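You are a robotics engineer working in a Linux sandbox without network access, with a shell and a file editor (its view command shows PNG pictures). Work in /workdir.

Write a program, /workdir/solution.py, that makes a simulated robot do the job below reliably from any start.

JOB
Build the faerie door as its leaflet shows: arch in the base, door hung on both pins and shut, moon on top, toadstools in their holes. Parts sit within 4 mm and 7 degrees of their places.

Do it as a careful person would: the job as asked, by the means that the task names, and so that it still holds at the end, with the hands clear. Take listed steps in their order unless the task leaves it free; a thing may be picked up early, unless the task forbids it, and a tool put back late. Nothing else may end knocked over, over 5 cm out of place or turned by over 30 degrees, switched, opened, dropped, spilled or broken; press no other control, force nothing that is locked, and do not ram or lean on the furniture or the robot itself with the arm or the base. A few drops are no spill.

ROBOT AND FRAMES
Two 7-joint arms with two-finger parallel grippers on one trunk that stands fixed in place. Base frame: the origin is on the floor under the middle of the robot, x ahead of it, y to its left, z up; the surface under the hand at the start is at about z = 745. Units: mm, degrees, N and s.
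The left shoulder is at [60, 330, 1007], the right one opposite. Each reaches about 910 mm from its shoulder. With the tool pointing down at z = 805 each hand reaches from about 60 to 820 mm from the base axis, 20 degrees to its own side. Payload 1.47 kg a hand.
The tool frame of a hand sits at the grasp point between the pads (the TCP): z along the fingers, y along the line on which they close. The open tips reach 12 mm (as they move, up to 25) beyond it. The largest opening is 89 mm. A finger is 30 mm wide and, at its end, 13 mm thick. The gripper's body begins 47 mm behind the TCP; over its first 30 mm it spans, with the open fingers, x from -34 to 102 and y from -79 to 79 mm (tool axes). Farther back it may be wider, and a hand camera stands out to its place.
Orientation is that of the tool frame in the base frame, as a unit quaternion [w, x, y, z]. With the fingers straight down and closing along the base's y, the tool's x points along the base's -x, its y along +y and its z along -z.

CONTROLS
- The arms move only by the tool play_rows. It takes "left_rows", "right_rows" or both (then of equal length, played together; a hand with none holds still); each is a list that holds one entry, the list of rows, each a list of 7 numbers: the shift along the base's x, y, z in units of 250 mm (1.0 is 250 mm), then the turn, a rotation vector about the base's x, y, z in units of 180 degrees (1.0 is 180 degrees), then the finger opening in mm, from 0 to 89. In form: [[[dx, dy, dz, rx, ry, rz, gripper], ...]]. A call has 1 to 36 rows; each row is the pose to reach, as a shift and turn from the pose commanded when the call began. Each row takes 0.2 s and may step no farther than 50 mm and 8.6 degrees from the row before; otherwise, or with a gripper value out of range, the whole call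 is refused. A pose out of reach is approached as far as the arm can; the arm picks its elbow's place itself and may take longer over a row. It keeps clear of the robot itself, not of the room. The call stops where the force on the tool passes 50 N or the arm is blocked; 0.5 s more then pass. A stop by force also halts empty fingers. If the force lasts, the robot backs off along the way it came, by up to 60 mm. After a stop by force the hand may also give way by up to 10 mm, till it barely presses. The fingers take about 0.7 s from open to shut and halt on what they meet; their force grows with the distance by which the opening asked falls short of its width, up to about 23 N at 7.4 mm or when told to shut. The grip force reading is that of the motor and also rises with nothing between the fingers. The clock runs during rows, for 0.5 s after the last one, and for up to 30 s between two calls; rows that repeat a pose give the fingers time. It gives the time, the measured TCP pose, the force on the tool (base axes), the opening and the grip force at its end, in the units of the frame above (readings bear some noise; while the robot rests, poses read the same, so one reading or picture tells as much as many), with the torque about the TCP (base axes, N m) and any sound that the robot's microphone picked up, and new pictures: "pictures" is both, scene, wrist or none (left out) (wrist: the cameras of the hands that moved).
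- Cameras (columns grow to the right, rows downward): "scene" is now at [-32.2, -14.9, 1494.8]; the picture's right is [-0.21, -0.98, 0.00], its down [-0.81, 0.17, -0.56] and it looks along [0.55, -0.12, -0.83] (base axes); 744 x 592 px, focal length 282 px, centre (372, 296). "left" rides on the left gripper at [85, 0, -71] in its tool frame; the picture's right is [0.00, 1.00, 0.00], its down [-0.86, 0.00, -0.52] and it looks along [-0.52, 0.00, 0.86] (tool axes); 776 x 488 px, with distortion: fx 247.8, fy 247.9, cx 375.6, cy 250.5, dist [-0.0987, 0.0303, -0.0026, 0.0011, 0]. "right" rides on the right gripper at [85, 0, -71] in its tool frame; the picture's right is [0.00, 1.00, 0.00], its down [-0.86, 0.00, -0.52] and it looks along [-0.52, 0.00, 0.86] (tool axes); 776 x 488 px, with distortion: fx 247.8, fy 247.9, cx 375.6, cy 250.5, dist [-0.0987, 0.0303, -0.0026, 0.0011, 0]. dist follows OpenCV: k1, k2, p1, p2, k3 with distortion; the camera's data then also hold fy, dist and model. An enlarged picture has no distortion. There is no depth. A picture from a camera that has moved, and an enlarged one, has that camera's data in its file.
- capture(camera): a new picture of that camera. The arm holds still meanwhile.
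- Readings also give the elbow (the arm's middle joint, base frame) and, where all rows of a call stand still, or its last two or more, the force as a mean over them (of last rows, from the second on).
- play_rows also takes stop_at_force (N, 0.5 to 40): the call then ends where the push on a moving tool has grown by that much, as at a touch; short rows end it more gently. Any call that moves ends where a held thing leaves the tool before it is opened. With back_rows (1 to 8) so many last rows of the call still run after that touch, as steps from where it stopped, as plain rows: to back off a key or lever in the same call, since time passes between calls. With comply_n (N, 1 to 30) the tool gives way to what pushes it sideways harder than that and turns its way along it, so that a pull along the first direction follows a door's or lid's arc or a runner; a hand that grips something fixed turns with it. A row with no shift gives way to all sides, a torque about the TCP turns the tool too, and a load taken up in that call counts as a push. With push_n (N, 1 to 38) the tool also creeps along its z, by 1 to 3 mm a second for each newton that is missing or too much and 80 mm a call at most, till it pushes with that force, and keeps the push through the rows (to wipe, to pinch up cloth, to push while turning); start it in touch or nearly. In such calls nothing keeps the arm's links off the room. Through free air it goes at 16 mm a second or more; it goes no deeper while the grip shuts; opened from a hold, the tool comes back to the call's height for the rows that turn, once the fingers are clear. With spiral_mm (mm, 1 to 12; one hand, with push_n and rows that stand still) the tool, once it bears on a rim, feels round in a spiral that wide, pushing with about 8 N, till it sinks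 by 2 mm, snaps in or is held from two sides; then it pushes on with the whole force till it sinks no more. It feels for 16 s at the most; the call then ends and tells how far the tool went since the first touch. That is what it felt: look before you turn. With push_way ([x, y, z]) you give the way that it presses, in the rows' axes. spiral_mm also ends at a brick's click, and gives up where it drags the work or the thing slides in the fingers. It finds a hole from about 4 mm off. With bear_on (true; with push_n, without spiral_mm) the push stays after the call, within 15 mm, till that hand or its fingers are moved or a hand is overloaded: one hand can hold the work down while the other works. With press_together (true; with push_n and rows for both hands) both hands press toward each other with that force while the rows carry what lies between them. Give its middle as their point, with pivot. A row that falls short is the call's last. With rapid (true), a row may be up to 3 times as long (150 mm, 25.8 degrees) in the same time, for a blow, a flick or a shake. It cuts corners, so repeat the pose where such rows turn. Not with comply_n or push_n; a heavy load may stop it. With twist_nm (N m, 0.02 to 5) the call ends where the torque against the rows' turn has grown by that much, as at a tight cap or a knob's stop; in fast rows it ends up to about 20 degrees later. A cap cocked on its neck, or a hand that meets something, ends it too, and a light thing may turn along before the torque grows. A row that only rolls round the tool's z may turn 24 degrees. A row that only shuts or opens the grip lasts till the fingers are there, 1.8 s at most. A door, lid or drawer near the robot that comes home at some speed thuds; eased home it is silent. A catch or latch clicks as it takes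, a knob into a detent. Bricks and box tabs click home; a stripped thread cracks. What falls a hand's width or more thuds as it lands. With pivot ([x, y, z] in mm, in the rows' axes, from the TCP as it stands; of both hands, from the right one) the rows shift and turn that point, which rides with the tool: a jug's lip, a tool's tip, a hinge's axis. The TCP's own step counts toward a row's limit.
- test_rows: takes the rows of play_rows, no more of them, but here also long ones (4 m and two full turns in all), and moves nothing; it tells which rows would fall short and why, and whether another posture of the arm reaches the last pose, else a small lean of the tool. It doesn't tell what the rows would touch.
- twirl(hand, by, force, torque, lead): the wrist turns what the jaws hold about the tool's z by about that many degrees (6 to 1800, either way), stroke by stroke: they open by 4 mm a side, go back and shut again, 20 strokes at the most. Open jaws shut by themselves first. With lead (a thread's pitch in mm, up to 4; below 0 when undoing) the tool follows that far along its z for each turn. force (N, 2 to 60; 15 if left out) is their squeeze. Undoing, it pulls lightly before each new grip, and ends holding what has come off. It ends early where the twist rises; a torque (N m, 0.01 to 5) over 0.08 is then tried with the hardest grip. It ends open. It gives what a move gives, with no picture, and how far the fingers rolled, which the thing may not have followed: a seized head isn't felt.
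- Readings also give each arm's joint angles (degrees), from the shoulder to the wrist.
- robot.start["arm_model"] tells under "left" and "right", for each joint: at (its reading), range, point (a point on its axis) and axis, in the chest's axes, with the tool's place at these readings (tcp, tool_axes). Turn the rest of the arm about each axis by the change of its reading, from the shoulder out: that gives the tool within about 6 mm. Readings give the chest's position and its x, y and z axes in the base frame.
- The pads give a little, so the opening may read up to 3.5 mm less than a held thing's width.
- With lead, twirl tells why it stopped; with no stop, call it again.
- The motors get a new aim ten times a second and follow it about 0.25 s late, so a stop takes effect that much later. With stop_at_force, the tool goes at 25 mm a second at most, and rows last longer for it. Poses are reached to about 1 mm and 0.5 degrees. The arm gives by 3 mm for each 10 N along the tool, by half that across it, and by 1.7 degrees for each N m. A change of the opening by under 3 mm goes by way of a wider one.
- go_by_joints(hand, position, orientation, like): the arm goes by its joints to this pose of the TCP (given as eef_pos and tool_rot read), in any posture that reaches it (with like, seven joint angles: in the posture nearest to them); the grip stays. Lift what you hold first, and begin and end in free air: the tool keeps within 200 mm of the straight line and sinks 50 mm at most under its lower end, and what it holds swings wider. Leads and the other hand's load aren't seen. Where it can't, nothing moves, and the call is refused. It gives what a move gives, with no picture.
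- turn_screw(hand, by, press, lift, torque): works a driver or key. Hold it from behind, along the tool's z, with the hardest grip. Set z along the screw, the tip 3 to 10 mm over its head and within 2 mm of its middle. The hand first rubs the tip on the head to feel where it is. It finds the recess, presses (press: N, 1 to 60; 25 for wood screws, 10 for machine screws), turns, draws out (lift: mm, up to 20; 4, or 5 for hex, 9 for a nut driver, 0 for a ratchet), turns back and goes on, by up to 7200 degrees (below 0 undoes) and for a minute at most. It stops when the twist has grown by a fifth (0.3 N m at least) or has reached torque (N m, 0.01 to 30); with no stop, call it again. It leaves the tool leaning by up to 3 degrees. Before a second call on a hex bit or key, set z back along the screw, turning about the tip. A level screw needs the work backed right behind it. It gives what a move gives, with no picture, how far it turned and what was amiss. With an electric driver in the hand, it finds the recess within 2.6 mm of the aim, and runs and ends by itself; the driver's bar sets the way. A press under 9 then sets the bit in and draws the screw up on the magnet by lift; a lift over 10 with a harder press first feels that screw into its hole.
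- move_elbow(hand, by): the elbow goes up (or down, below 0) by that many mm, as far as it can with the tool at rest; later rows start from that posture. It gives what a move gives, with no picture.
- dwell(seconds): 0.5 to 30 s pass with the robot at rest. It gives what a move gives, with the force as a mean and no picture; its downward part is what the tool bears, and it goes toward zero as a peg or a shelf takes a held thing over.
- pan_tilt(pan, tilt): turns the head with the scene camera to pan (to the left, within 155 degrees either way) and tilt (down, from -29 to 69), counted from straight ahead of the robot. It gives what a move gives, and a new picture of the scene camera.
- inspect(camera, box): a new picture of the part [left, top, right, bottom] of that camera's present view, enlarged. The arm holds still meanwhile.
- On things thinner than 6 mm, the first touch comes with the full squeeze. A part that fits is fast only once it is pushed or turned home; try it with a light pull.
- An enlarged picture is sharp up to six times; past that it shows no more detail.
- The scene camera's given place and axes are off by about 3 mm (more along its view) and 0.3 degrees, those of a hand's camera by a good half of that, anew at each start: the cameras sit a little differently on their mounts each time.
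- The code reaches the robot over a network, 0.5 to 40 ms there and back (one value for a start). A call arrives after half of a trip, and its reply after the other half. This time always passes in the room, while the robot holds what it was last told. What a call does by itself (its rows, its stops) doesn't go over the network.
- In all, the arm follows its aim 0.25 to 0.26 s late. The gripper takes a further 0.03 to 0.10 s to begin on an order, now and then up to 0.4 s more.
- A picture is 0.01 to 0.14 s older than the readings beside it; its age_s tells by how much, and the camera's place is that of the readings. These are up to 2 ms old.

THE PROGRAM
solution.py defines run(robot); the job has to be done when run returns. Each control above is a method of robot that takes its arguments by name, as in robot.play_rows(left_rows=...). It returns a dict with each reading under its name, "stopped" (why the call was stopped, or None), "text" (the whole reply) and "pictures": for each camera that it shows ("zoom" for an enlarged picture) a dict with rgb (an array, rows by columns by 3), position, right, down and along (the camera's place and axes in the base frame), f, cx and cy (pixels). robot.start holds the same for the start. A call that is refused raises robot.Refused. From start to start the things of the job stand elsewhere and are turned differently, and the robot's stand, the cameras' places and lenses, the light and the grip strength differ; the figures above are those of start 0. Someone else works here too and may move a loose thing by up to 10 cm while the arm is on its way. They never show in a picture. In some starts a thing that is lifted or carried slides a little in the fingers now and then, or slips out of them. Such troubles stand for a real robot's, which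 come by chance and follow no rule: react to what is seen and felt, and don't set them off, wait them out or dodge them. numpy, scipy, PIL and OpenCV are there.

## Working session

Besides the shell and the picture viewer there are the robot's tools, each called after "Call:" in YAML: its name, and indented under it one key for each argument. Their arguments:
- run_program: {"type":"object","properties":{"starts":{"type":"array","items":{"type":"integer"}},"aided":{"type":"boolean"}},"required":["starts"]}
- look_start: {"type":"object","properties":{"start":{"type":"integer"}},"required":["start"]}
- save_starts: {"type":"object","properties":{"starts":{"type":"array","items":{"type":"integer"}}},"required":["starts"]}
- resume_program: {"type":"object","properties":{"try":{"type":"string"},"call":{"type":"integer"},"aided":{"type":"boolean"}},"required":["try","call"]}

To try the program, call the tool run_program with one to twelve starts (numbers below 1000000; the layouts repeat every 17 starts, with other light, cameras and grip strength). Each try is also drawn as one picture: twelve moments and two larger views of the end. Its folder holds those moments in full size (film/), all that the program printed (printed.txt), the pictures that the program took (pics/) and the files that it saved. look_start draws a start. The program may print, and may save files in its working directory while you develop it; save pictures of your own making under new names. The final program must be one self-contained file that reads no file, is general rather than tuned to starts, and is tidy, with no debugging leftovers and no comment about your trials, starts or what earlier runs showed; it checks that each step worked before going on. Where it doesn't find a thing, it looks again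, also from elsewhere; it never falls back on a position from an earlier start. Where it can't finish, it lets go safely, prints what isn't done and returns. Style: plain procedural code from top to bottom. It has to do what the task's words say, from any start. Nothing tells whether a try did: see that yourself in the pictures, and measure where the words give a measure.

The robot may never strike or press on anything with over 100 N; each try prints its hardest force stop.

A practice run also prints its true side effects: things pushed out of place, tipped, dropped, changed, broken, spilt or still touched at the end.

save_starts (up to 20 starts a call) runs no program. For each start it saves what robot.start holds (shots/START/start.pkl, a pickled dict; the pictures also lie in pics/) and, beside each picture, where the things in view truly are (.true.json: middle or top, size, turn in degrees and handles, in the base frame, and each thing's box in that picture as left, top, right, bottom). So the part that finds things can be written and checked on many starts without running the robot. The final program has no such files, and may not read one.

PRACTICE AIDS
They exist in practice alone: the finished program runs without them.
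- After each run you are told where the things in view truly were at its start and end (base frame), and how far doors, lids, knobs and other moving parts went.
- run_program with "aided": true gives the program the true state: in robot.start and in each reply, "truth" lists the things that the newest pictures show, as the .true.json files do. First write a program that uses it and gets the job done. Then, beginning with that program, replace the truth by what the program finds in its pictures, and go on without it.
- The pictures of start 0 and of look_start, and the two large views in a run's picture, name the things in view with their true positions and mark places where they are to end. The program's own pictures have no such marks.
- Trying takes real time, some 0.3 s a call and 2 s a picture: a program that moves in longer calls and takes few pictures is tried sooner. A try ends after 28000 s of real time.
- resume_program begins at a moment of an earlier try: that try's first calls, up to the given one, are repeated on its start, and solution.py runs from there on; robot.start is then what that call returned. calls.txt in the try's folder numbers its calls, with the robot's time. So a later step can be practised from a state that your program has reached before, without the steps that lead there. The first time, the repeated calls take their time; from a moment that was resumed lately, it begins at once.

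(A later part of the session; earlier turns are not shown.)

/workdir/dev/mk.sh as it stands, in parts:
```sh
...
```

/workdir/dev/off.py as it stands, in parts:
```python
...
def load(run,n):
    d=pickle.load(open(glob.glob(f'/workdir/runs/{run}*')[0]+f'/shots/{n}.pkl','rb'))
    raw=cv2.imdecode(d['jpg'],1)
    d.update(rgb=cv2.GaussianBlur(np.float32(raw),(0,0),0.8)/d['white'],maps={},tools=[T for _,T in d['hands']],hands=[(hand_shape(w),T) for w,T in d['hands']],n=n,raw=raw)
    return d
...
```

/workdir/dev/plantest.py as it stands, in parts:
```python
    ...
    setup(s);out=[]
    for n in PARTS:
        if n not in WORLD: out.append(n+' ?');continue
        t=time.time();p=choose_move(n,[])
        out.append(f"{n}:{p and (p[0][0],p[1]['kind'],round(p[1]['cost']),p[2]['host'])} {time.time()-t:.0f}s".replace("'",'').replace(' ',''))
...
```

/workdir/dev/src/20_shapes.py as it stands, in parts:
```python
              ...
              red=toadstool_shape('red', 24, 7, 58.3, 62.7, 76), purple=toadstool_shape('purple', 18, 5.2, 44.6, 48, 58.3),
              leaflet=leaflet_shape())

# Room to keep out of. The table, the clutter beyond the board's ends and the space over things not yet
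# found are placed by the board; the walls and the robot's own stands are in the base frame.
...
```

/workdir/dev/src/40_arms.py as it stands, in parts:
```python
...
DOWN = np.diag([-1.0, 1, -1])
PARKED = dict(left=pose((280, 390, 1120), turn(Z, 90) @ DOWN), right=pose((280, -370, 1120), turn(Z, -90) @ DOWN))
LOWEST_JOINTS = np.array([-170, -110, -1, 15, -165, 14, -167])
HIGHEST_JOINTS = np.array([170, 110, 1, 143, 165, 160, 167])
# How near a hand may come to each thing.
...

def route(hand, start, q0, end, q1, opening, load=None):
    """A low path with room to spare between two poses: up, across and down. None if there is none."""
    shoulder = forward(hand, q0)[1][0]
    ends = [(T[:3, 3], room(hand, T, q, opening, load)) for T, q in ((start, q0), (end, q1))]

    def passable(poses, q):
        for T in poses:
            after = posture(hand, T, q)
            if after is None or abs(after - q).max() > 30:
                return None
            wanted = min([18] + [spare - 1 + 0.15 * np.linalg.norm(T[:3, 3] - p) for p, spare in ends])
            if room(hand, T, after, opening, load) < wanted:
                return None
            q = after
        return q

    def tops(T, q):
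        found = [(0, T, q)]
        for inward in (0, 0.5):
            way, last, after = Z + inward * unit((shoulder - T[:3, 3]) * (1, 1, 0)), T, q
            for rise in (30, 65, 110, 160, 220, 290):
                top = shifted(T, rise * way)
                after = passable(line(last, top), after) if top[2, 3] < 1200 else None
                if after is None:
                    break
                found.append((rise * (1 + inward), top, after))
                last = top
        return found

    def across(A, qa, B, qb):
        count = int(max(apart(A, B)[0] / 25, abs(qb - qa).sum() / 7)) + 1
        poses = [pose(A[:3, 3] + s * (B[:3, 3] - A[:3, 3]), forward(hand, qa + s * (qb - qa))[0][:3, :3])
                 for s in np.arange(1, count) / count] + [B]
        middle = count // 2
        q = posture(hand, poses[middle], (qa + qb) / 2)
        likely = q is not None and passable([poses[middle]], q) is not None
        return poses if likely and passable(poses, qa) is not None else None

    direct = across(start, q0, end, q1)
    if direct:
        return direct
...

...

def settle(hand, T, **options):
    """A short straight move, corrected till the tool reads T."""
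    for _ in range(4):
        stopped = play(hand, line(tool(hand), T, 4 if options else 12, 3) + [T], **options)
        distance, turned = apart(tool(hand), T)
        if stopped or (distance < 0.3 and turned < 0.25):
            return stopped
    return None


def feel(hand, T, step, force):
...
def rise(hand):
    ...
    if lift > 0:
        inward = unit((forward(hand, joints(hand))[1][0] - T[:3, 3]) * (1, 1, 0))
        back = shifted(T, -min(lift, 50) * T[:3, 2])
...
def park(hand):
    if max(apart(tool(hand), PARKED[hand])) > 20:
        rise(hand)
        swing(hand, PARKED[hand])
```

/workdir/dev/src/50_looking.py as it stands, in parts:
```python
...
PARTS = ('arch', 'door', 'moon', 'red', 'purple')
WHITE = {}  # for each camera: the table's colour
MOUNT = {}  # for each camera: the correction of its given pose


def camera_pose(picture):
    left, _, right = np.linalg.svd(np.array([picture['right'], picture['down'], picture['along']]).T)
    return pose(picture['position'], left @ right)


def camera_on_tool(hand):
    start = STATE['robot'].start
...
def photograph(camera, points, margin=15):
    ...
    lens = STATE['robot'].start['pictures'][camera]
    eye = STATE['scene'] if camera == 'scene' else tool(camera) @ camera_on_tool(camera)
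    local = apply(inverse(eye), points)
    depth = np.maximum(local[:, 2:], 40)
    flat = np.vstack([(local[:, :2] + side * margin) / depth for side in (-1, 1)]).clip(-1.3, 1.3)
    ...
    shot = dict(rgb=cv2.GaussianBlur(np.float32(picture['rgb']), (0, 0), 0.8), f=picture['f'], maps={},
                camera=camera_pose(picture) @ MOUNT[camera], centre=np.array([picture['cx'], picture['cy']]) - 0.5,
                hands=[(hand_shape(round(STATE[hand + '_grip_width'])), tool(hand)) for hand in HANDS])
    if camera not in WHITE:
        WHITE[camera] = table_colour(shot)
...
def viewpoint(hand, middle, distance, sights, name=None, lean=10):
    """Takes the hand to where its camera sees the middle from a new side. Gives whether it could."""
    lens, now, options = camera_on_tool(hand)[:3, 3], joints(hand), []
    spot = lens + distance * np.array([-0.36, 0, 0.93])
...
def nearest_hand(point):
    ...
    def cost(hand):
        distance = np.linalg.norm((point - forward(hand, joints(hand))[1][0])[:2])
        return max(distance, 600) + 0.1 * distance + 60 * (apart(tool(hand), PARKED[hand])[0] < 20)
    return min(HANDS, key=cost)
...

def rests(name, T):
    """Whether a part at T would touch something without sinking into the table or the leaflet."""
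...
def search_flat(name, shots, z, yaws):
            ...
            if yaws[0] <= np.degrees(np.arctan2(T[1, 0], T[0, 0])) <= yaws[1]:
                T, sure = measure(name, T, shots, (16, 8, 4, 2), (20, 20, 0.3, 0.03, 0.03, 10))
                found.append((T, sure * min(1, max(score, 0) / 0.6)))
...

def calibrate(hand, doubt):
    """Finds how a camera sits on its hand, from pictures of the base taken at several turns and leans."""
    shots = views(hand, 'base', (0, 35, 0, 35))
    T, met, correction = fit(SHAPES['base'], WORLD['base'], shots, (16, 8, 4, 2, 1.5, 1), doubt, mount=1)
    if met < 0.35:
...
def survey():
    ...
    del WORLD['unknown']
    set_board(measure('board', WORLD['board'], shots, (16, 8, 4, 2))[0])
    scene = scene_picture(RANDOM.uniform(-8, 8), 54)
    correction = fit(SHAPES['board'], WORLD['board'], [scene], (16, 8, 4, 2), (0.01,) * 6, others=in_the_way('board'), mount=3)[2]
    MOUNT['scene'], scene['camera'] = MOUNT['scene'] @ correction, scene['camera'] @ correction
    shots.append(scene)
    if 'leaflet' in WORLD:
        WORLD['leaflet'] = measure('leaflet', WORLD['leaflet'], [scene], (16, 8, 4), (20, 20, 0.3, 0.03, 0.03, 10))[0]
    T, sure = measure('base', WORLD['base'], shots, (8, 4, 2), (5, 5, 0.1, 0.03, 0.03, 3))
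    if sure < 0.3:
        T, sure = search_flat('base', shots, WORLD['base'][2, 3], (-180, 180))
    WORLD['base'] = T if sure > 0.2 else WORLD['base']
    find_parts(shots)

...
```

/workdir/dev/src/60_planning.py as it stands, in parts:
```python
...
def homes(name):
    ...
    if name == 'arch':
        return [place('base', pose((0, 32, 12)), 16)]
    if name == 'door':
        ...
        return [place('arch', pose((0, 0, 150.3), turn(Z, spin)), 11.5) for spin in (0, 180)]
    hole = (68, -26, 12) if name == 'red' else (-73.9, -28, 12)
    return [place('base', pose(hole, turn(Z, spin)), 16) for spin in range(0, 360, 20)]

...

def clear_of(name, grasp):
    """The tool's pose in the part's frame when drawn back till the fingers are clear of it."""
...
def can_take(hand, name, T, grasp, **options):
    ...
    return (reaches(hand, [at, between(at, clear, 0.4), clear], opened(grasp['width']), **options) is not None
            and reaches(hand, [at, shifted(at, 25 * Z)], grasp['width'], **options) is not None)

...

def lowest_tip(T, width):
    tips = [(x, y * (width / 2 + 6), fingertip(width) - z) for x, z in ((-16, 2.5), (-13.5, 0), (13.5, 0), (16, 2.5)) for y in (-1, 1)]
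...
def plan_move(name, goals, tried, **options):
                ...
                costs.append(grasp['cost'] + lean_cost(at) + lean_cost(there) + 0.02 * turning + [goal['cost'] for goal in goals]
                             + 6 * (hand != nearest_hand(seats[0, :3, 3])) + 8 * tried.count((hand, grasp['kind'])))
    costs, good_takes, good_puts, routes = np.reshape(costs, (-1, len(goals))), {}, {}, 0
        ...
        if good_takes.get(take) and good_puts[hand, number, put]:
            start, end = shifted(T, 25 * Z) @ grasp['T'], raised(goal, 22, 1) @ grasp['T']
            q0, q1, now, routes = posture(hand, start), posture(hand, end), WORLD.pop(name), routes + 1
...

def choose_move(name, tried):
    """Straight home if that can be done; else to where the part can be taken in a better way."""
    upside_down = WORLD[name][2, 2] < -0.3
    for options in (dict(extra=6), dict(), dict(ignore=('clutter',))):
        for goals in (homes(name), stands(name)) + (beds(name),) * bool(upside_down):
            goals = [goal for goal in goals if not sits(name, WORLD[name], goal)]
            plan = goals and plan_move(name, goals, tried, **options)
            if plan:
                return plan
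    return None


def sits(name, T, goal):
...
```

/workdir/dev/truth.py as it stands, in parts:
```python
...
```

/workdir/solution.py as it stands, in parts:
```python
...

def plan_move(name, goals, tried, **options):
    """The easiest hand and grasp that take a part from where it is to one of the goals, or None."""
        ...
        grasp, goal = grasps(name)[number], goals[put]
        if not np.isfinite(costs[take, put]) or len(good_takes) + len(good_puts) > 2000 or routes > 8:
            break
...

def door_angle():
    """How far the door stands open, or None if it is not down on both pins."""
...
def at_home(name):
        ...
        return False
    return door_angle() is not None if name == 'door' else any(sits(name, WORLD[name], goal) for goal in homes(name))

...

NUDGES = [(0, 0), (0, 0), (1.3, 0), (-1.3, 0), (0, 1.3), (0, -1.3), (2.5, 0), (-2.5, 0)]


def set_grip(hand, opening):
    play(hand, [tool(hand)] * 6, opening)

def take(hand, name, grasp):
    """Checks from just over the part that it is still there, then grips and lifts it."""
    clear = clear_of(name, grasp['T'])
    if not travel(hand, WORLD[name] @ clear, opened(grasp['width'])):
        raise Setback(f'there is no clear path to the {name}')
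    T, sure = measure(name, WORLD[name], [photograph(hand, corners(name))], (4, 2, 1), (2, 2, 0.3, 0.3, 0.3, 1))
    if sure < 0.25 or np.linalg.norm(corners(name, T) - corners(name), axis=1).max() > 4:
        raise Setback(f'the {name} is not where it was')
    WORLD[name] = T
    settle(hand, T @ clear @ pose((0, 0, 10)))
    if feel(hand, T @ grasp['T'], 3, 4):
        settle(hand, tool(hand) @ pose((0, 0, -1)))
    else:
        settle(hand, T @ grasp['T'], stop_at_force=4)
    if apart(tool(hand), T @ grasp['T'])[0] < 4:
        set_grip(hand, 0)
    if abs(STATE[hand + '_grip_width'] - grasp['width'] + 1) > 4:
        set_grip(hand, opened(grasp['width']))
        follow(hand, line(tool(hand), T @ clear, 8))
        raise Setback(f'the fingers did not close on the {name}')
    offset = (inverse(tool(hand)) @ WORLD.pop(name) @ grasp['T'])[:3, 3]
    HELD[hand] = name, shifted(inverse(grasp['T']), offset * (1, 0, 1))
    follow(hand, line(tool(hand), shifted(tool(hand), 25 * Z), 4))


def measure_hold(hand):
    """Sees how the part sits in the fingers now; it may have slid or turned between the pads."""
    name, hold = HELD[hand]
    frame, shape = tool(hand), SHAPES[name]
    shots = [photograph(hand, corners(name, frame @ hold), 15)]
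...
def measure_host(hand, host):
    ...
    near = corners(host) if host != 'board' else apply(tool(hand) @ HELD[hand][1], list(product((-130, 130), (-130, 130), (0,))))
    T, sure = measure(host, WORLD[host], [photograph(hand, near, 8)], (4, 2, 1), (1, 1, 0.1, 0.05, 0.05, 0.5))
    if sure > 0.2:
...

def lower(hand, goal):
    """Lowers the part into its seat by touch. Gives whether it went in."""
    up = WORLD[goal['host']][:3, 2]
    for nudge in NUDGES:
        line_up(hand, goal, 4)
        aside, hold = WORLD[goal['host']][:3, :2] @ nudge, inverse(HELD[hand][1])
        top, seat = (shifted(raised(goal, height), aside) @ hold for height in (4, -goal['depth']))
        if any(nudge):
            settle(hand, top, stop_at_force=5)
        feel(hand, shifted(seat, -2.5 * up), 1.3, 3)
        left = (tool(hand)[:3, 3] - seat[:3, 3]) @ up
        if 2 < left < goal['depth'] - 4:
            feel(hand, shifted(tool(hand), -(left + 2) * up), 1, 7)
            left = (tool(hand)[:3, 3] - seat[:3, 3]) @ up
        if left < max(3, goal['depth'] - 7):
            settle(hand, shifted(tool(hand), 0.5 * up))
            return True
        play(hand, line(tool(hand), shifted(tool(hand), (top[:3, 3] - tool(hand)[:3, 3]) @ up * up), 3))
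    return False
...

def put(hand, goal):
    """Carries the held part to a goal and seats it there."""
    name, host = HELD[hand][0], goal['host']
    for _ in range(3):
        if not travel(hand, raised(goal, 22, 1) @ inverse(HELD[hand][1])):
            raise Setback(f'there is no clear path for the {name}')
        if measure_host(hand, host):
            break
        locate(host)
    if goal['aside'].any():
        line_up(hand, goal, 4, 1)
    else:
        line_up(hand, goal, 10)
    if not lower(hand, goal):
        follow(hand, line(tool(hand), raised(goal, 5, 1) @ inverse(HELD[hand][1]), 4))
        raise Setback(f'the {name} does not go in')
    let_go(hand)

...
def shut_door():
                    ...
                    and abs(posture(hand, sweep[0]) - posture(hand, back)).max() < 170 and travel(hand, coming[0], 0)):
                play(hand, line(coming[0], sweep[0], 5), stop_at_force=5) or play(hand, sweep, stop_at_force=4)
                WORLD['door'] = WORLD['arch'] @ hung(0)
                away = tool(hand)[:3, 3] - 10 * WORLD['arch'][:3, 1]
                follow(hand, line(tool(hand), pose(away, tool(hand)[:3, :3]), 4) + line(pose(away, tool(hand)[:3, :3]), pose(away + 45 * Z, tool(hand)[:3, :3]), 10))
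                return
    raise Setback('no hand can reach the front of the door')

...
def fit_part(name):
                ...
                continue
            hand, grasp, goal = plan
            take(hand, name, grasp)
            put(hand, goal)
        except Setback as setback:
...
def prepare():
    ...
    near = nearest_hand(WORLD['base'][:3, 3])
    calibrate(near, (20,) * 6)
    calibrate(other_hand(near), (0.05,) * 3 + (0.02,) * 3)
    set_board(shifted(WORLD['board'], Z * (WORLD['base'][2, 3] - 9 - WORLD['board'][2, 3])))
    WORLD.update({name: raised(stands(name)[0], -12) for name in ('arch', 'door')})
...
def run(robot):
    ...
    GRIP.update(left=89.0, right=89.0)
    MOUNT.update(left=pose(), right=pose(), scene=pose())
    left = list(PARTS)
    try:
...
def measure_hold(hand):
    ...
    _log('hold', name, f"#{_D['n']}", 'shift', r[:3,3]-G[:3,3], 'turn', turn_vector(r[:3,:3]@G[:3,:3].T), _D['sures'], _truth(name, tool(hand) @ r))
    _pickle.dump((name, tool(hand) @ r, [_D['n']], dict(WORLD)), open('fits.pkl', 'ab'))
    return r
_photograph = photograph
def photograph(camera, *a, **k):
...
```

```bash
cd /workdir && cat > dev/ed.py <<'E'
def sub(f, *pairs):
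    p=f'/workdir/dev/src/{f}'; import glob; p=glob.glob(p+'*')[0]; s=open(p).read()
    for a,b in zip(pairs[::2],pairs[1::2]):
        assert s.count(a)==1,(f,s.count(a),a[:80]); s=s.replace(a,b)
    open(p,'w').write(s)
def fn(f, name, new):
    """replace a whole top-level function"""
    import glob,re; p=glob.glob(f'/workdir/dev/src/{f}*')[0]; s=open(p).read()
    m=re.search(r'^def '+name+r'\(.*?(?=^\S|\Z)',s.replace('\n\n\n','\n\n\n'),re.S|re.M) 
    start=m.start(); rest=s[start:]; k=re.search(r'\n\n\n',rest); end=start+(k.start() if k else len(rest.rstrip('\n')))
    s=s[:start]+new.strip('\n')+s[end:] if new.strip() else s[:start]+s[end+3:]
    open(p,'w').write(s)
E
cat > /tmp/e.py <<'E'
exec(open('/workdir/dev/ed.py').read())
sub('20',"""leaflet=leaflet_shape())
""","""leaflet=leaflet_shape())
ARM_LINK = make_shape([lathe(0, 0, [(65, -50), (65, 400)], 'plain', 8)], step=500, skin_step=200)
""")
sub('30',"correction\n\n\n\n\ndef colour_share","correction\n\n\ndef colour_share")
sub('40',"""PARKED = dict(left=pose((280, 390, 1120), turn(Z, 90) @ DOWN), right=pose((280, -370, 1120), turn(Z, -90) @ DOWN))
""","""# An idle hand waits here, out of the way and with its camera on the work.
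PARKED = dict(left=pose((330, 390, 1170), turn(Z, -70) @ DOWN @ turn(Y, -38)),
              right=pose((290, -310, 1170), turn(Z, 50) @ DOWN @ turn(Y, -36)))
""","143, 165","163, 165")
fn('40','posture','''
def solve(hand, T, q):
    """Joint angles near q that bring the tool to T with the elbow upright, or None."""
    free = np.array([1, 1, 0, 1, 1, 1, 1])
    q = q * free + (q[2], 0, 0, 0, 0, 0, 0)
    for _ in range(20):
        now, points, axes = forward(hand, q)
        error = np.r_[(T[:3, 3] - now[:3, 3]) / 300, cv2.Rodrigues(T[:3, :3] @ now[:3, :3].T)[0].ravel()]
        if np.linalg.norm(error) < 0.003:
            return q
        J = np.r_[np.cross(axes, now[:3, 3] - points).T / 300, axes.T] * free
        step = J.T @ np.linalg.solve(J @ J.T + 0.002 * np.eye(6), error)
        q = q + np.degrees(step) * min(1, 0.5 / abs(step).max())
    return None


def posture(hand, T, near=None):
    """Like solve, but within the joints' ranges, or at least no farther out of them than near."""
    if near is None:
        _, points, axes = forward(hand, np.zeros(7))
        x, y, _ = apply(T, (0, 0, -250)) - points[0]
        near = np.array([np.degrees(np.arctan2(y, x)) * axes[0, 2], 0, 0, 105, 0, 75, 0])
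        now, _, axes = forward(hand, near)
        twist = now[:3, :3].T @ T[:3, :3]
        spin = np.degrees(np.arctan2(twist[1, 0] - twist[0, 1], twist[0, 0] + twist[1, 1])) * (axes[6] @ now[:3, 2])
        q = solve(hand, T, near + (0, 0, 0, 0, 0, 0, spin))
        q = q if q is None else (q + 180) % 360 - 180
    else:
        q = solve(hand, T, near)
    inside = q is not None and (q > np.minimum(LOWEST_JOINTS, near - 1)).all() and (q < np.maximum(HIGHEST_JOINTS, near + 1)).all()
    return q if inside else None
''')
fn('40','route','''
def route(hand, start, q0, end, q1, opening, load=None):
    """A low path with room to spare between two poses: up, across and down. None if there is none."""
    shoulder = forward(hand, q0)[1][0]
    first, last = (dict(T=T, q=q, spare=room(hand, T, q, opening, load), cost=0) for T, q in ((start, q0), (end, q1)))

    def walk(poses, q, wanted):
        for T in poses:
            before, q = q, posture(hand, T, q)
            if q is None or abs(q - before).max() > 30:
                return None
            spare = room(hand, T, q, opening, load)
            if spare < wanted(T):
                return None
        return dict(T=T, q=q, spare=spare)

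    def tops(foot):
        found = [foot]
        for inward in (0, 0.5):
            way, top = Z + inward * unit((shoulder - foot['T'][:3, 3]) * (1, 1, 0)), foot
            for rise in (30, 65, 110, 160, 220, 290):
                top = walk(line(top['T'], shifted(foot['T'], rise * way)), top['q'], lambda T: min(foot['spare'] - 1.5, 6))
                if top is None or top['T'][2, 3] > 1200:
                    break
                found.append(dict(top, cost=rise * (1 + inward)))
        return found

    def across(a, b):
        def wanted(T):
            return min([16] + [top['spare'] - 1.5 + 0.15 * np.linalg.norm((T - top['T'])[:3, 3]) for top in (a, b)])
        count = int(max(apart(a['T'], b['T'])[0] / 25, abs(b['q'] - a['q']).sum() / 7)) + 1
        qs = np.linspace(a['q'], b['q'], count + 1)[1:]
        points = np.linspace(a['T'][:3, 3], b['T'][:3, 3], count + 1)[1:]
        poses = [pose(p, forward(hand, q)[0][:3, :3]) for p, q in zip(points[:-1], qs)] + [b['T']]
        likely = all(walk([poses[i]], qs[i], wanted) for i in {count // 2, count // 4, 3 * count // 4})
        return poses if likely and walk(poses, a['q'], wanted) else None

    direct = min(first['spare'], last['spare']) > 6 and across(first, last)
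    if direct:
        return direct
    for a, b in sorted(product(tops(first), tops(last)), key=lambda pair: sum(top['cost'] - 12 * min(top['spare'], 16) for top in pair)):
        poses = across(a, b)
        if poses:
            return line(start, a['T']) + [a['T']] + poses + [b['T']] + line(b['T'], end)
    return None
''')
fn('40','settle','''
def settle(hand, T, **options):
    """A short straight move, corrected till the tool reads T as nearly as the joints allow."""
    for _ in range(3):
        stopped = play(hand, line(tool(hand), T, 4 if options else 12, 3), **options)
        distance, turned = apart(tool(hand), T)
        if stopped or (distance < 0.8 and turned < 0.5):
            return stopped
    return None
''')
fn('40','travel','''
def parked(hand):
    return max(apart(tool(hand), PARKED[hand])) < 10


def travel(hand, T, opening=89):
    """Takes the hand and its load to T, with the other arm out of the way. Gives whether there was a clear path."""
    park(other_hand(hand))
    q1, load = posture(hand, T), HELD.get(hand)
    if q1 is None:
        return False
    if parked(hand):
        ready = posture(hand, pose((440, 110 if hand == 'left' else -110, WORLD['table'][2, 3] + 340), DOWN))
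        swing(hand, forward(hand, np.r_[ready[:6], q1[6]])[0])
    start, q0 = tool(hand), solve(hand, tool(hand), joints(hand))
    poses = route(hand, start, joints(hand) if q0 is None else q0, T, q1, STATE[hand + '_grip_width'] if load else opening, load)
    if poses:
        follow(hand, poses, None if load else opening)
        sag = forward(hand, q1)[1][3, 2] - forward(hand, joints(hand))[1][3, 2]
        if sag > 35:
            command('move_elbow', hand=hand, by=float(sag))
    return bool(poses)
''')
sub('40',"    if max(apart(tool(hand), PARKED[hand])) > 20:\n","    if not parked(hand):\n")

sub('50',"MOUNT = {}  # for each camera: the correction of its given pose","MOUNT = {}  # for each camera: its pose on the hand, or the correction of its given pose on the head")
fn('50','camera_on_tool','''
def eye(camera):
    return (STATE['scene'] if camera == 'scene' else tool(camera)) @ MOUNT[camera]


def robot_parts():
    """The hands and the links of the arms, which may hide things."""
    parts = [(hand_shape(round(STATE[hand + '_grip_width'])), tool(hand)) for hand in HANDS]
    for hand in HANDS:
        shoulder, elbow, wrist = forward(hand, joints(hand))[1][[1, 3, 5]]
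        for a, b in ((elbow, shoulder), (wrist, elbow)):
            parts.append((ARM_LINK, pose(a, turn(unit(np.cross(Z, b - a)), angle(Z, b - a)))))
    return parts
''')
sub('50',"""    eye = STATE['scene'] if camera == 'scene' else tool(camera) @ camera_on_tool(camera)
    local = apply(inverse(eye), points)
""","""    local = apply(inverse(eye(camera)), points)
""","""                camera=camera_pose(picture) @ MOUNT[camera], centre=np.array([picture['cx'], picture['cy']]) - 0.5,
                hands=[(hand_shape(round(STATE[hand + '_grip_width'])), tool(hand)) for hand in HANDS])
""","""                camera=eye(camera), centre=np.array([picture['cx'], picture['cy']]) - 0.5, hands=robot_parts())
""","camera_on_tool(hand)[:3, 3], joints","MOUNT[hand][:3, 3], joints","60 * (apart(tool(hand), PARKED[hand])[0] < 20)","60 * parked(hand)",
"""def calibrate(hand, doubt):""","def calibrate(hand):",
"""    shots = views(hand, 'base', (0, 35, 0, 35))
    T, met, correction = fit(SHAPES['base'], WORLD['base'], shots, (16, 8, 4, 2, 1.5, 1), doubt, mount=1)""",
"""    shots = views(hand, 'base', (0, 35, 0, 35))
    T, met, correction = fit(SHAPES['base'], WORLD['base'], shots, (16, 8, 4, 2, 1.5, 1), (20, 20, 20, 0.005, 0.005, 20), mount=1)""",
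"set_board(measure('board', WORLD['board'], shots, (16, 8, 4, 2))[0])","set_board(measure('board', WORLD['board'], shots, (16, 8, 4, 2), FLAT)[0])",
"""    correction = fit(SHAPES['board'], WORLD['board'], [scene], (16, 8, 4, 2), (0.01,) * 6, others=in_the_way('board'), mount=3)[2]
    MOUNT['scene'], scene['camera'] = MOUNT['scene'] @ correction, scene['camera'] @ correction
    shots.append(scene)
""","""    T, sure = measure('base', WORLD['base'], shots, (8, 4, 2), FLAT)
    if sure < 0.3:
        T, sure = search_flat('base', shots, WORLD['base'][2, 3], (-180, 180))
    WORLD['base'] = T if sure > 0.2 else WORLD['base']
    MOUNT['scene'] = MOUNT['scene'] @ align(scene, 'base', (16, 8, 4, 2), 1.5)[0]
""","""(16, 8, 4), (20, 20, 0.3, 0.03, 0.03, 10))[0]
    T, sure = measure('base', WORLD['base'], shots, (8, 4, 2), (5, 5, 0.1, 0.03, 0.03, 3))
    if sure < 0.3:
        T, sure = search_flat('base', shots, WORLD['base'][2, 3], (-180, 180))
    WORLD['base'] = T if sure > 0.2 else WORLD['base']
    find_parts(shots)""","""(16, 8, 4), FLAT)[0]
    find_parts(shots + [scene])""",
"(16, 8, 4, 2), (20, 20, 0.3, 0.03, 0.03, 10))","(16, 8, 4, 2), FLAT)",
"WHITE = {}","FLAT = (20, 20, 0.01, 0.002, 0.002, 10)  # the doubt about a thing that stands flat at a known height\nWHITE = {}",
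"def rests(name, T):",'''def align(shot, name, reaches, doubt):
    """Corrects a picture's camera by a thing whose pose is known. Gives the correction and the share of edges met."""
    _, met, correction = fit(SHAPES[name], WORLD[name], [shot], reaches, (0.001,) * 6, others=in_the_way(name), mount=doubt)
    shot['camera'] = shot['camera'] @ correction
    return correction, met


def rests(name, T):''')

sub('60',"[place('base', pose((0, 32, 12)), 16)]","[place('base', pose((0, 32, 14)), 14)]",
"(68, -26, 12) if name == 'red' else (-73.9, -28, 12)","(68, -26, 14) if name == 'red' else (-73.9, -28, 14)","pose(hole, turn(Z, spin)), 16)","pose(hole, turn(Z, spin)), 14)",
"def clear_of(name, grasp):",'''def freed(name, T):
    """Where a part is lifted to first: up, and the door also out from over the pins."""
    hinge = apply(inverse(WORLD['arch']) @ T, HINGE_ON_DOOR) - HINGE_ON_ARCH if name == 'door' and 'arch' in WORLD else None
    near_pins = hinge is not None and np.linalg.norm(hinge) < 25
    return shifted(T, 25 * Z - (20 * WORLD['arch'][:3, 1] if near_pins else 0))


def clear_of(name, grasp):''',
"reaches(hand, [at, shifted(at, 25 * Z)], grasp['width'], **options)","reaches(hand, [at, shifted(at, 25 * Z), freed(name, T) @ grasp['T']], grasp['width'], **options)",
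"start, end = shifted(T, 25 * Z) @ grasp['T']","start, end = freed(name, T) @ grasp['T']",
"                             + 6 * (hand != nearest_hand(seats[0, :3, 3])) + 8 * tried.count((hand, grasp['kind'])))",
"                             + stretch(hand, at) + stretch(hand, there) + 2 * parked(hand) + 8 * tried.count((hand, grasp['kind'])))",
"def lowest_tip(T, width):",'''def stretch(hand, tools):
    """A cost for wrists far from the shoulder, or very near it."""
    wrists = tools[..., :2, 3] - 250 * tools[..., :2, 2]
    distance = np.linalg.norm(wrists - shoulder(hand)[:2], axis=-1)
    return 0.04 * np.maximum(distance - 540, 0) + 0.04 * np.maximum(340 - distance, 0) + np.where(distance > 790, np.inf, 0)


def lowest_tip(T, width):''')
fn('60','choose_move','''
def choose_move(name, tried):
    """Straight home if that can be done; else to where the part can be taken in a better way."""
    standing = any(sits(name, WORLD[name], goal) for goal in stands(name))
    ways = [(homes, dict(extra=6)), (homes, {}), (homes, dict(ignore=('clutter',)))]
    ways += [(stands, dict(extra=6)), (stands, {})] * (not standing) + [(beds, {})] * bool(WORLD[name][2, 2] < -0.3)
    for goals, options in ways:
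        plan = plan_move(name, goals(name), tried, **options)
        if plan:
            return plan
    return None
''')
sub('40',"def solve(hand, T, q):",'''def shoulder(hand):
    return STATE['chest position'] + np.array(STATE['arm_model'][hand]['point'][0]) @ STATE['chest axes']


def solve(hand, T, q):''',"    shoulder = forward(hand, q0)[1][0]\n","","unit((shoulder - foot","unit((shoulder(hand) - foot",
"unit((forward(hand, joints(hand))[1][0] - T[:3, 3])","unit((shoulder(hand) - T[:3, 3])")
sub('50',"(point - forward(hand, joints(hand))[1][0])[:2]","(point - shoulder(hand))[:2]")
E
python3 /tmp/e.py && cat > /tmp/t.py <<'E'
__name__='x'
exec(open('/workdir/dev/plantest.py').read())
setup(0)
L0=pose((85,0,-70.5),turn(np.array([-24.38,-24.41,87.6])))
for h in HANDS:
    q=posture(h,PARKED[h]);print(h,q,forward(h,q)[1][[3,5]],(PARKED[h]@L0)[:3,3])
    P=np.array(list(product((380,500,650),(-380,-150,50,200),(760,950))),float)
    C=PARKED[h]@L0;l=apply(inverse(C),P);px=l[:,:2]/l[:,2:]*248
    hid=hidden(P,C[:3,3],[(hand_shape(89),PARKED[h])])
    print([(tuple(p.astype(int).tolist()),tuple(u.astype(int).tolist())) for p,u,k in zip(P,px,hid) if k or abs(u[0])>330 or abs(u[1])>210])
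E
python3 /tmp/t.py; (python3 dev/plantest.py 0 1 2 3 4 5 6 7 8 > /tmp/p1 &  python3 dev/plantest.py 9 10 11 12 13 14 15 16 > /tmp/p2; wait); cat /tmp/p1 /tmp/p2
```

```text
left [-45.5 -32.5   0.  119.2  35.8 108.1  71.4] [[ -19.4  249.4 1282.2]
 [ 216.9  490.2 1379.4]] [ 292.2  493.7 1173.2]
[]
right [-36.2 -59.    0.  135.   36.4  99.1 101.4] [[-121.1 -197.4 1202.7]
 [ 131.9 -382.5 1360.9]] [ 219.2 -394.4 1177.1]
[((380, -380, 760), (-105, -314)), ((380, -380, 950), (-145, -210)), ((500, -380, 760), (-150, -226))]
0 arch:(r,(0,0,0),5,base)2s door:(r,(0,0,0),3,arch)2s moon:(r,(2,0,0),8,arch)2s red:(r,(0,0,180),1,base)4s purple:(r,(0,0,0),1,base)3s
1 arch:(l,(0,0,0),5,base)1s door:(l,(0,0,0),3,arch)1s moon:(l,(2,0,180),8,arch)1s red:(r,(0,0,0),0,base)2s purple:(r,(0,0,180),0,base)2s
2 arch:(r,(0,0,0),5,base)1s door:(r,(0,0,0),3,arch)0s moon:(r,(2,0,180),8,arch)1s red:(r,(0,-10,0),0,base)2s purple:(r,(0,0,180),0,base)1s
3 arch:(r,(0,0,0),5,base)1s door:(r,(0,0,0),3,arch)0s moon:(l,(2,0,180),8,arch)2s red:(r,(0,0,180),0,base)2s purple:(r,(0,0,0),0,base)3s
4 arch:(l,(0,0,0),5,base)1s door:(l,(0,0,0),3,arch)1s moon:(l,(2,0,0),8,arch)1s red:(r,(0,0,180),0,base)1s purple:(r,(0,0,0),0,base)1s
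5 arch:(r,(0,0,0),5,base)1s door:(r,(0,0,0),3,arch)1s moon ? red:(r,(0,0,180),0,base)2s purple:(r,(0,0,180),0,base)1s
6 arch:(r,(0,0,0),5,base)0s door:(r,(0,0,0),3,arch)0s moon ? red ? purple:(r,(0,10,180),0,base)1s
7 arch:(l,(0,0,0),5,base)1s door:(r,(0,0,0),3,arch)2s moon:(r,(2,0,180),8,arch)1s red:(l,(0,0,180),0,base)2s purple:(r,(0,0,180),0,base)3s
8 arch:(r,(0,0,0),5,base)1s door:(r,(0,0,0),3,arch)0s moon:(r,(2,0,0),8,arch)1s red:(r,(0,0,180),0,base)3s purple:(r,(0,-10,180),0,base)2s
9 arch:(l,(0,-20,0),5,base)2s door:(l,(0,0,0),3,arch)1s moon:(r,(2,0,0),8,arch)2s red:(r,(0,0,0),0,base)3s purple:(r,(0,0,0),0,base)2s
10 arch:(r,(0,0,0),5,base)1s door:(r,(0,0,0),3,arch)1s moon:(r,(2,0,0),8,arch)1s red:(r,(0,-10,0),0,base)3s purple:(r,(0,0,0),0,base)1s
11 arch:(l,(0,0,0),5,base)1s door:(l,(0,0,0),3,arch)1s moon:(r,(2,0,180),8,arch)1s red:(l,(0,60,0),1,base)10s purple:(l,(0,0,180),0,base)1s
12 arch:(r,(0,0,0),5,base)1s door:(r,(0,0,0),3,arch)1s moon:(r,(2,0,0),8,arch)1s red:(r,(0,10,180),0,base)2s purple:(r,(0,0,180),0,base)1s
13 arch:(r,(0,0,0),5,base)1s door:(r,(0,0,0),3,arch)0s moon:(r,(2,0,180),8,arch)1s red:(r,(0,0,0),0,base)1s purple:(r,(0,-10,0),0,base)26s
14 arch:(r,(0,0,0),5,base)1s door:(r,(0,0,0),3,arch)1s moon:(l,(2,-10,180),8,arch)2s red:(r,(0,0,0),0,base)2s purple:(r,(0,0,0),0,base)1s
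15 arch:(l,(0,0,0),5,base)1s door:(r,(0,0,0),3,arch)0s moon:(r,(2,0,180),8,arch)1s red ? purple:(l,(0,0,0),0,base)1s
16 arch:(r,(0,0,0),5,base)1s door:(r,(0,0,0),3,arch)0s moon:(l,(2,-50,180),9,arch)1s red:(r,(0,0,180),0,base)1s purple:(l,(0,10,0),0,base)2s
```

```bash
cd /workdir && cat > /tmp/e.py <<'E'
exec(open('/workdir/dev/ed.py').read())
sub('40',"(330, 390, 1170), turn(Z, -70)","(390, 400, 1170), turn(Z, -75)","(290, -310, 1170), turn(Z, 50)","(370, -330, 1170), turn(Z, 55)")
sub('60',"def plan_move(name, goals, tried, **options):","def plan_move(name, goals, tried, most=500, **options):",
"if not np.isfinite(costs[take, put]) or","if costs[take, put] > most or",
"ways = [(homes, dict(extra=6)), (homes, {}), (homes, dict(ignore=('clutter',)))]","ways = [(homes, dict(extra=6, most=30)), (homes, dict(extra=2, most=45)), (homes, {}), (homes, dict(ignore=('clutter',)))]",
"(stands, dict(extra=6))","(stands, dict(extra=6, most=70))")
fn('70','take','''
def take(hand, name, grasp):
    """Checks from just over the part that it is still there, then grips and lifts it."""
    clear = clear_of(name, grasp['T'])
    if not travel(hand, WORLD[name] @ clear, opened(grasp['width'])):
        raise Setback(f'there is no clear path to the {name}')
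    T, sure = measure(name, WORLD[name], [photograph(hand, corners(name))], (4, 2, 1), (2, 2, 0.1, 0.1, 0.1, 1))
    if sure < 0.25 or np.linalg.norm(corners(name, T) - corners(name), axis=1).max() > 4:
        raise Setback(f'the {name} is not where it was')
    WORLD[name] = T
    settle(hand, T @ clear @ pose((0, 0, 10)))
    if feel(hand, T @ grasp['T'], 4, 4):
        play(hand, [tool(hand) @ pose((0, 0, -1))])
    elif apart(tool(hand), T @ grasp['T'])[0] > 0.8:
        settle(hand, T @ grasp['T'], stop_at_force=4)
    if apart(tool(hand), T @ grasp['T'])[0] < 4:
        set_grip(hand, 0)
    if abs(STATE[hand + '_grip_width'] - grasp['width'] + 1) > 4:
        set_grip(hand, opened(grasp['width']))
        follow(hand, line(tool(hand), T @ clear, 8))
        raise Setback(f'the fingers did not close on the {name}')
    offset = (inverse(tool(hand)) @ WORLD.pop(name) @ grasp['T'])[:3, 3]
    HELD[hand] = name, shifted(inverse(grasp['T']), offset * (1, 0, 1))
    up = shifted(tool(hand), 25 * Z)
    follow(hand, line(tool(hand), up, 4) + line(up, shifted(tool(hand), (freed(name, T) - T)[:3, 3]), 6))
''')
fn('70','measure_hold','''
def side_views(hand, host, points):
    """Pictures from the head and the idle hand, each set right by the host in it."""
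    around = np.vstack([points, corners(host).clip(points.min(axis=0) - 110, points.max(axis=0) + 110)])
    shots = [photograph(camera, around, 10) for camera in ('scene', other_hand(hand))]
    return [shot for shot in shots if align(shot, host, (5, 2.5, 1.5), 0.5)[1] > 0.25]


def measure_hold(hand, host):
    """Sees how the part sits in the fingers now; it may have slid or turned between the pads. Gives by how much."""
    name, hold = HELD[hand]
    frame, shape, before = tool(hand), SHAPES[name], tool(hand) @ hold
    shots = [photograph(hand, corners(name, before), 15)] + side_views(hand, host, corners(name, before))
    doubt = (6, 0.7, 6, 3 if 'round' in shape else 0.7, 5, 0.7)
    Rs = np.array([turn(frame[:3, 1], spin) for spin in RANDOM.normal(0, 12, 200)])
    ps = frame[:3, 3] + Rs @ (before - frame)[:3, 3] + RANDOM.normal(0, 7, (200, 2)) @ frame[:3, [0, 2]].T
    guesses = climb(shape, Rs @ before[:3, :3], ps, shots, in_the_way(name), frame[:3, [0, 2]].T, frame[:3, [1]].T)
    found = [measure(name, guess, shots, (5, 2.5, 1.2, 1), doubt, frame[:3, :3]) for guess in [before] + [T for T, _ in guesses]]
    T, sure = max(found, key=lambda candidate: candidate[1] - 0.004 * min(sum(apart(candidate[0], before)), 15))
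    if sure > 0.2:
        HELD[hand] = name, inverse(frame) @ T
    return np.linalg.norm(corners(name, frame @ HELD[hand][1]) - corners(name, before), axis=1).max()
''')
sub('70',"(4, 2, 1), (1, 1, 0.1, 0.05, 0.05, 0.5))","(4, 2, 1), (1, 1, 0.02, 0.01, 0.01, 0.5))",
"NUDGES = [(0, 0), (0, 0), (1.3, 0), (-1.3, 0), (0, 1.3), (0, -1.3), (2.5, 0), (-2.5, 0)]\n\n\n","")
fn('70','line_up','''
def carrying(hand, T):
    """The tool's pose that puts the held part at T."""
    return T @ inverse(HELD[hand][1])


def line_up(hand, goal):
    """Brings the part just over its seat, looking again after each large correction."""
    for _ in range(3):
        if measure_hold(hand, goal['host']) < 3:
            break
        settle(hand, carrying(hand, raised(goal, 14, 1)), stop_at_force=5)
    if goal['aside'].any():
        feel(hand, carrying(hand, raised(goal, 5, 1)), 4, 5)
    settle(hand, carrying(hand, raised(goal, 4)), stop_at_force=5)
''')
fn('70','lower','''
def lower(hand, goal):
    """Lowers the part by touch, and feels round for the seat if it lands on a rim. Gives whether it went in."""
    name, seat = HELD[hand][0], carrying(hand, raised(goal, -goal['depth']))
    feel(hand, shifted(seat, -2.5 * Z), 1.5, 3)
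    if not goal['depth']:
        return True
    if tool(hand)[2, 3] - seat[2, 3] > 1.5:
        play(hand, [tool(hand)] * 2, push_n=5, spiral_mm=3, push_way=[0, 0, -1])
    measure_hold(hand, goal['host'])
    T = tool(hand) @ HELD[hand][1]
    return on_pins(T) if goal['aside'].any() else sits(name, T, goal)


def lift_out(hand, goal):
    up = shifted(tool(hand), Z * max(carrying(hand, raised(goal, 6))[2, 3] - tool(hand)[2, 3], 3))
    follow(hand, line(tool(hand), up, 3) + line(up, carrying(hand, raised(goal, 14, 1)), 4, 2))
''')
fn('70','put','''
def put(hand, goal):
    """Carries the held part to a goal and seats it there."""
    name, host = HELD[hand][0], goal['host']
    for attempt in range(5):
        over = carrying(hand, raised(goal, 22, 1))
        if apart(tool(hand), over)[0] > 15 and not travel(hand, over):
            raise Setback(f'there is no clear path for the {name}')
        if not measure_host(hand, host):
            locate(host)
            continue
        line_up(hand, goal)
        if lower(hand, goal):
            return let_go(hand)
        lift_out(hand, goal)
    raise Setback(f'the {name} does not go in')
''')
sub('70',"""                play(hand, line(coming[0], sweep[0], 5), stop_at_force=5) or play(hand, sweep, stop_at_force=4)
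                WORLD['door'] = WORLD['arch'] @ hung(0)
                away = tool(hand)[:3, 3] - 10 * WORLD['arch'][:3, 1]
                follow(hand, line(tool(hand), pose(away, tool(hand)[:3, :3]), 4) + line(pose(away, tool(hand)[:3, :3]), pose(away + 45 * Z, tool(hand)[:3, :3]), 10))
                return
""","""                if not feel(hand, sweep[0], 5, 5):
                    play(hand, sweep, stop_at_force=4)
                    WORLD['door'] = WORLD['arch'] @ hung(0)
                off = shifted(tool(hand), -10 * WORLD['arch'][:3, 1])
                return follow(hand, line(tool(hand), off, 4) + line(off, shifted(off, 45 * Z), 10))
""","""            hand, grasp, goal = plan
""","""            hand, grasp, goal = plan
            tried.append((hand, grasp['kind']))
""","""    calibrate(near, (20,) * 6)
    calibrate(other_hand(near), (0.05,) * 3 + (0.02,) * 3)
""","""    calibrate(near)
    calibrate(other_hand(near))
""","""    MOUNT.update(left=pose(), right=pose(), scene=pose())
""","""    MOUNT.update({hand: inverse(tool(hand)) @ camera_pose(robot.start['pictures'][hand]) for hand in HANDS}, scene=pose())
""")
fn('60','door_angle','''
def on_pins(T):
    """Whether the door at T would be down on both pins."""
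    rings = np.outer((22, 72), Z)
    return np.linalg.norm(apply(inverse(WORLD['arch']) @ T, HINGE_ON_DOOR + rings) - HINGE_ON_ARCH - rings, axis=1).max() < 2.8


def door_angle():
    """How far the door stands open."""
    door = inverse(WORLD['arch']) @ WORLD['door']
    return -np.degrees(np.arctan2(door[1, 0], door[0, 0]))
''')
sub('60',"door_angle() is not None if name == 'door'","on_pins(WORLD[name]) if name == 'door'")
sub('90','''def measure_hold(hand):
    name, G = HELD[hand]; _D['sures'] = []
    r = _hold(hand)
    _log('hold', name, f"#{_D['n']}",''','''def measure_hold(hand, host):
    name, G = HELD[hand]; _D['sures'] = []; _D['al'] = []
    change = _hold(hand, host); r = HELD[hand][1]
    _log('hold', name, f"#{_D['n']-2}", _D['al'],''',"""[_D['n']], dict(WORLD)), open('fits.pkl', 'ab'))
    return r
""","""[_D['n']-2, _D['n']-1, _D['n']], dict(WORLD)), open('fits.pkl', 'ab'))
    return change
_align = align
def align(shot, name, reaches, doubt):
    c, m = _align(shot, name, reaches, doubt)
    _D.setdefault('al', []).append(round(m, 2)); _pickle.dump(c, open(f"shots/{shot['n']}.align", 'wb'))
    if doubt > 1: _log('align', name, c[:3,3], turn_vector(c[:3,:3]).round(2).tolist(), round(m, 2))
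    return c, m
""","""    if camera != 'scene':
        e = apart(s['camera'] @ inverse(MOUNT[camera]), tool(camera) @ camera_on_tool(camera))
        if e[0] > .5 or e[1] > .2: _log('camera lag', np.array(e))
""","","held=dict(HELD), truth","links=[T for _, T in s['hands'][2:]], held=dict(HELD), truth",
"_D['truth'] = r.get('truth')","_D['truth'] = (r.get('truth') or []) + ([] if _D.get('tc') != STATE.get('clock_moved') else _D.get('truth') or []); _D['tc'] = STATE.get('clock_moved')\n    else: STATE['clock_moved'] = _D['calls']",
"r or '')\n    return r","(r or '')[-60:].replace('; the commanded pose is now the measured one', ''), 'SPIRAL' if 'spiral_mm' in k else '')\n    return r",
"_log('mounts', {c: (M[:3,3], turn_vector(M[:3,:3]).round(2).tolist()) for c, M in MOUNT.items()})",
"""for n in PARTS:
        try: _log('END', n, _d(inverse(WORLD[homes(n)[0]['host']]) @ WORLD[n]))
        except KeyError: pass""")
E
python3 /tmp/e.py && sed -i "s/hands=\[(hand_shape(w),T) for w,T in d\['hands'\]\],/hands=[(hand_shape(w),T) for w,T in d['hands']]+[(ARM_LINK,T) for T in d.get('links',[])],/; s/^    raw=cv2.imdecode(d\['jpg'\],1)/&\n    al=glob.glob(f'\/workdir\/runs\/{run}*\/shots\/{n}.align')\n    if al: d['camera']=d['camera']@pickle.load(open(al[0],'rb'))/" dev/off.py && dev/mk.sh && python3 -m pyflakes solution.py 2>/dev/null | head; python3 dev/plantest.py 11 13 16
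```

```text
1668 solution.py
11 arch:(l,(0,0,0),5,base)1s door:(l,(0,0,0),3,arch)1s moon:(r,(2,0,180),8,arch)1s red:(l,(0,60,0),1,base)17s purple:(l,(0,0,180),0,base)1s
13 arch:(r,(0,0,0),5,base)1s door:(r,(0,0,0),3,arch)0s moon:(r,(2,0,180),8,arch)1s red:(r,(0,0,0),0,base)1s purple:(r,(0,-10,0),0,base)24s
16 arch:(r,(0,0,0),5,base)1s door:(r,(0,0,0),3,arch)0s moon:(l,(2,-50,180),9,arch)3s red:(r,(0,0,180),0,base)1s purple:(l,(0,0,180),0,base)1s
```

Call:
run_program:
  starts: [3,2]
  aided: true

```text
start 3: the program ran to its end; ended at 1887 s after 846 calls; force stops 0; side effects: none; picture: runs/013_start3/film.png
truly, at the start (base frame, mm): mossy base middle [504.0, -144.0, 768.0], turned 127.0 degrees; stone arch middle [486.0, 98.0, 835.0], turned -90.0 degrees; teal faerie door middle [378.0, 105.0, 810.0], turned -90.0 degrees; gold moon topper middle [235.0, -71.0, 763.0], turned 49.0 degrees; red toadstool middle [326.0, -48.0, 792.0], turned 18.0 degrees; purple toadstool middle [311.0, 36.0, 783.0], turned 171.0 degrees; purple t-shirt middle [431.0, -538.0, 783.0]; laundry tray middle [427.0, -530.0, 772.0], turned -90.0 degrees; faerie door project board middle [424.0, -32.0, 755.0], turned -90.0 degrees
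truly, at the end (base frame, mm): mossy base middle [503.0, -145.0, 768.0], turned 127.0 degrees; stone arch middle [483.0, -159.0, 848.0], turned 128.0 degrees; teal faerie door middle [499.0, -157.0, 842.0], turned 123.0 degrees; gold moon topper middle [477.0, -163.0, 938.0], turned 129.0 degrees; red toadstool middle [482.0, -74.0, 805.0], turned 23.0 degrees; purple toadstool middle [570.0, -186.0, 796.0], turned 171.0 degrees; folded green t-shirt middle [407.0, 405.0, 776.0], turned -89.0 degrees; folded green t-shirt middle [417.0, 410.0, 755.0], turned -91.0 degrees; purple t-shirt middle [431.0, -538.0, 783.0]
moon: the moon does not go in
moon: the moon does not go in
moon: the moon does not go in
moon: the moon does not go in
The faerie door is built.
calls 846 pics 395 clock 1887.2 real 4901

start 2: the program ran to its end; ended at 2245 s after 1057 calls; force stops 0; side effects: none; picture: runs/013_start2/film.png
truly, at the start (base frame, mm): mossy base middle [494.0, -282.0, 768.0], turned -96.0 degrees; stone arch middle [539.0, -56.0, 835.0], turned -96.0 degrees; teal faerie door middle [432.0, -36.0, 810.0], turned -96.0 degrees; gold moon topper middle [594.0, -32.0, 772.0], turned 75.0 degrees; red toadstool middle [315.0, -289.0, 792.0], turned 171.0 degrees; purple toadstool middle [614.0, -152.0, 774.0], turned -153.0 degrees; faerie door project board middle [461.0, -178.0, 755.0], turned -96.0 degrees; door leaflet middle [786.0, 27.0, 878.0], turned -93.0 degrees; purple t-shirt middle [481.0, -638.0, 783.0]; laundry tray middle [477.0, -630.0, 772.0], turned -90.0 degrees; folded green t-shirt middle [457.0, 305.0, 776.0], turned -89.0 degrees; folded green t-shirt middle [467.0, 309.0, 755.0], turned -91.0 degrees
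truly, at the end (base frame, mm): mossy base middle [496.0, -282.0, 768.0], turned -97.0 degrees; stone arch middle [520.0, -286.0, 848.0], turned -98.0 degrees; teal faerie door middle [506.0, -275.0, 842.0], turned -104.0 degrees; gold moon topper middle [396.0, -141.0, 772.0], turned -52.0 degrees; red toadstool middle [315.0, -289.0, 792.0], turned 171.0 degrees; purple toadstool middle [614.0, -152.0, 774.0], turned -153.0 degrees; folded green t-shirt middle [457.0, 305.0, 776.0], turned -89.0 degrees; folded green t-shirt middle [467.0, 309.0, 755.0], turned -91.0 degrees; half moon middle [422.0, 503.0, 751.0], turned -65.0 degrees; sign letter a middle [337.0, 497.0, 751.0], turned -70.0 degrees
moon: the moon does not go in
moon: the moon does not go in
moon: the moon does not go in
moon: the moon does not go in
moon: the moon does not go in
moon: the moon does not go in
moon: the moon left the fingers
moon: the moon does not go in
Not done: moon, red, purple
calls 1057 pics 502 clock 2245.0 real 6080
```

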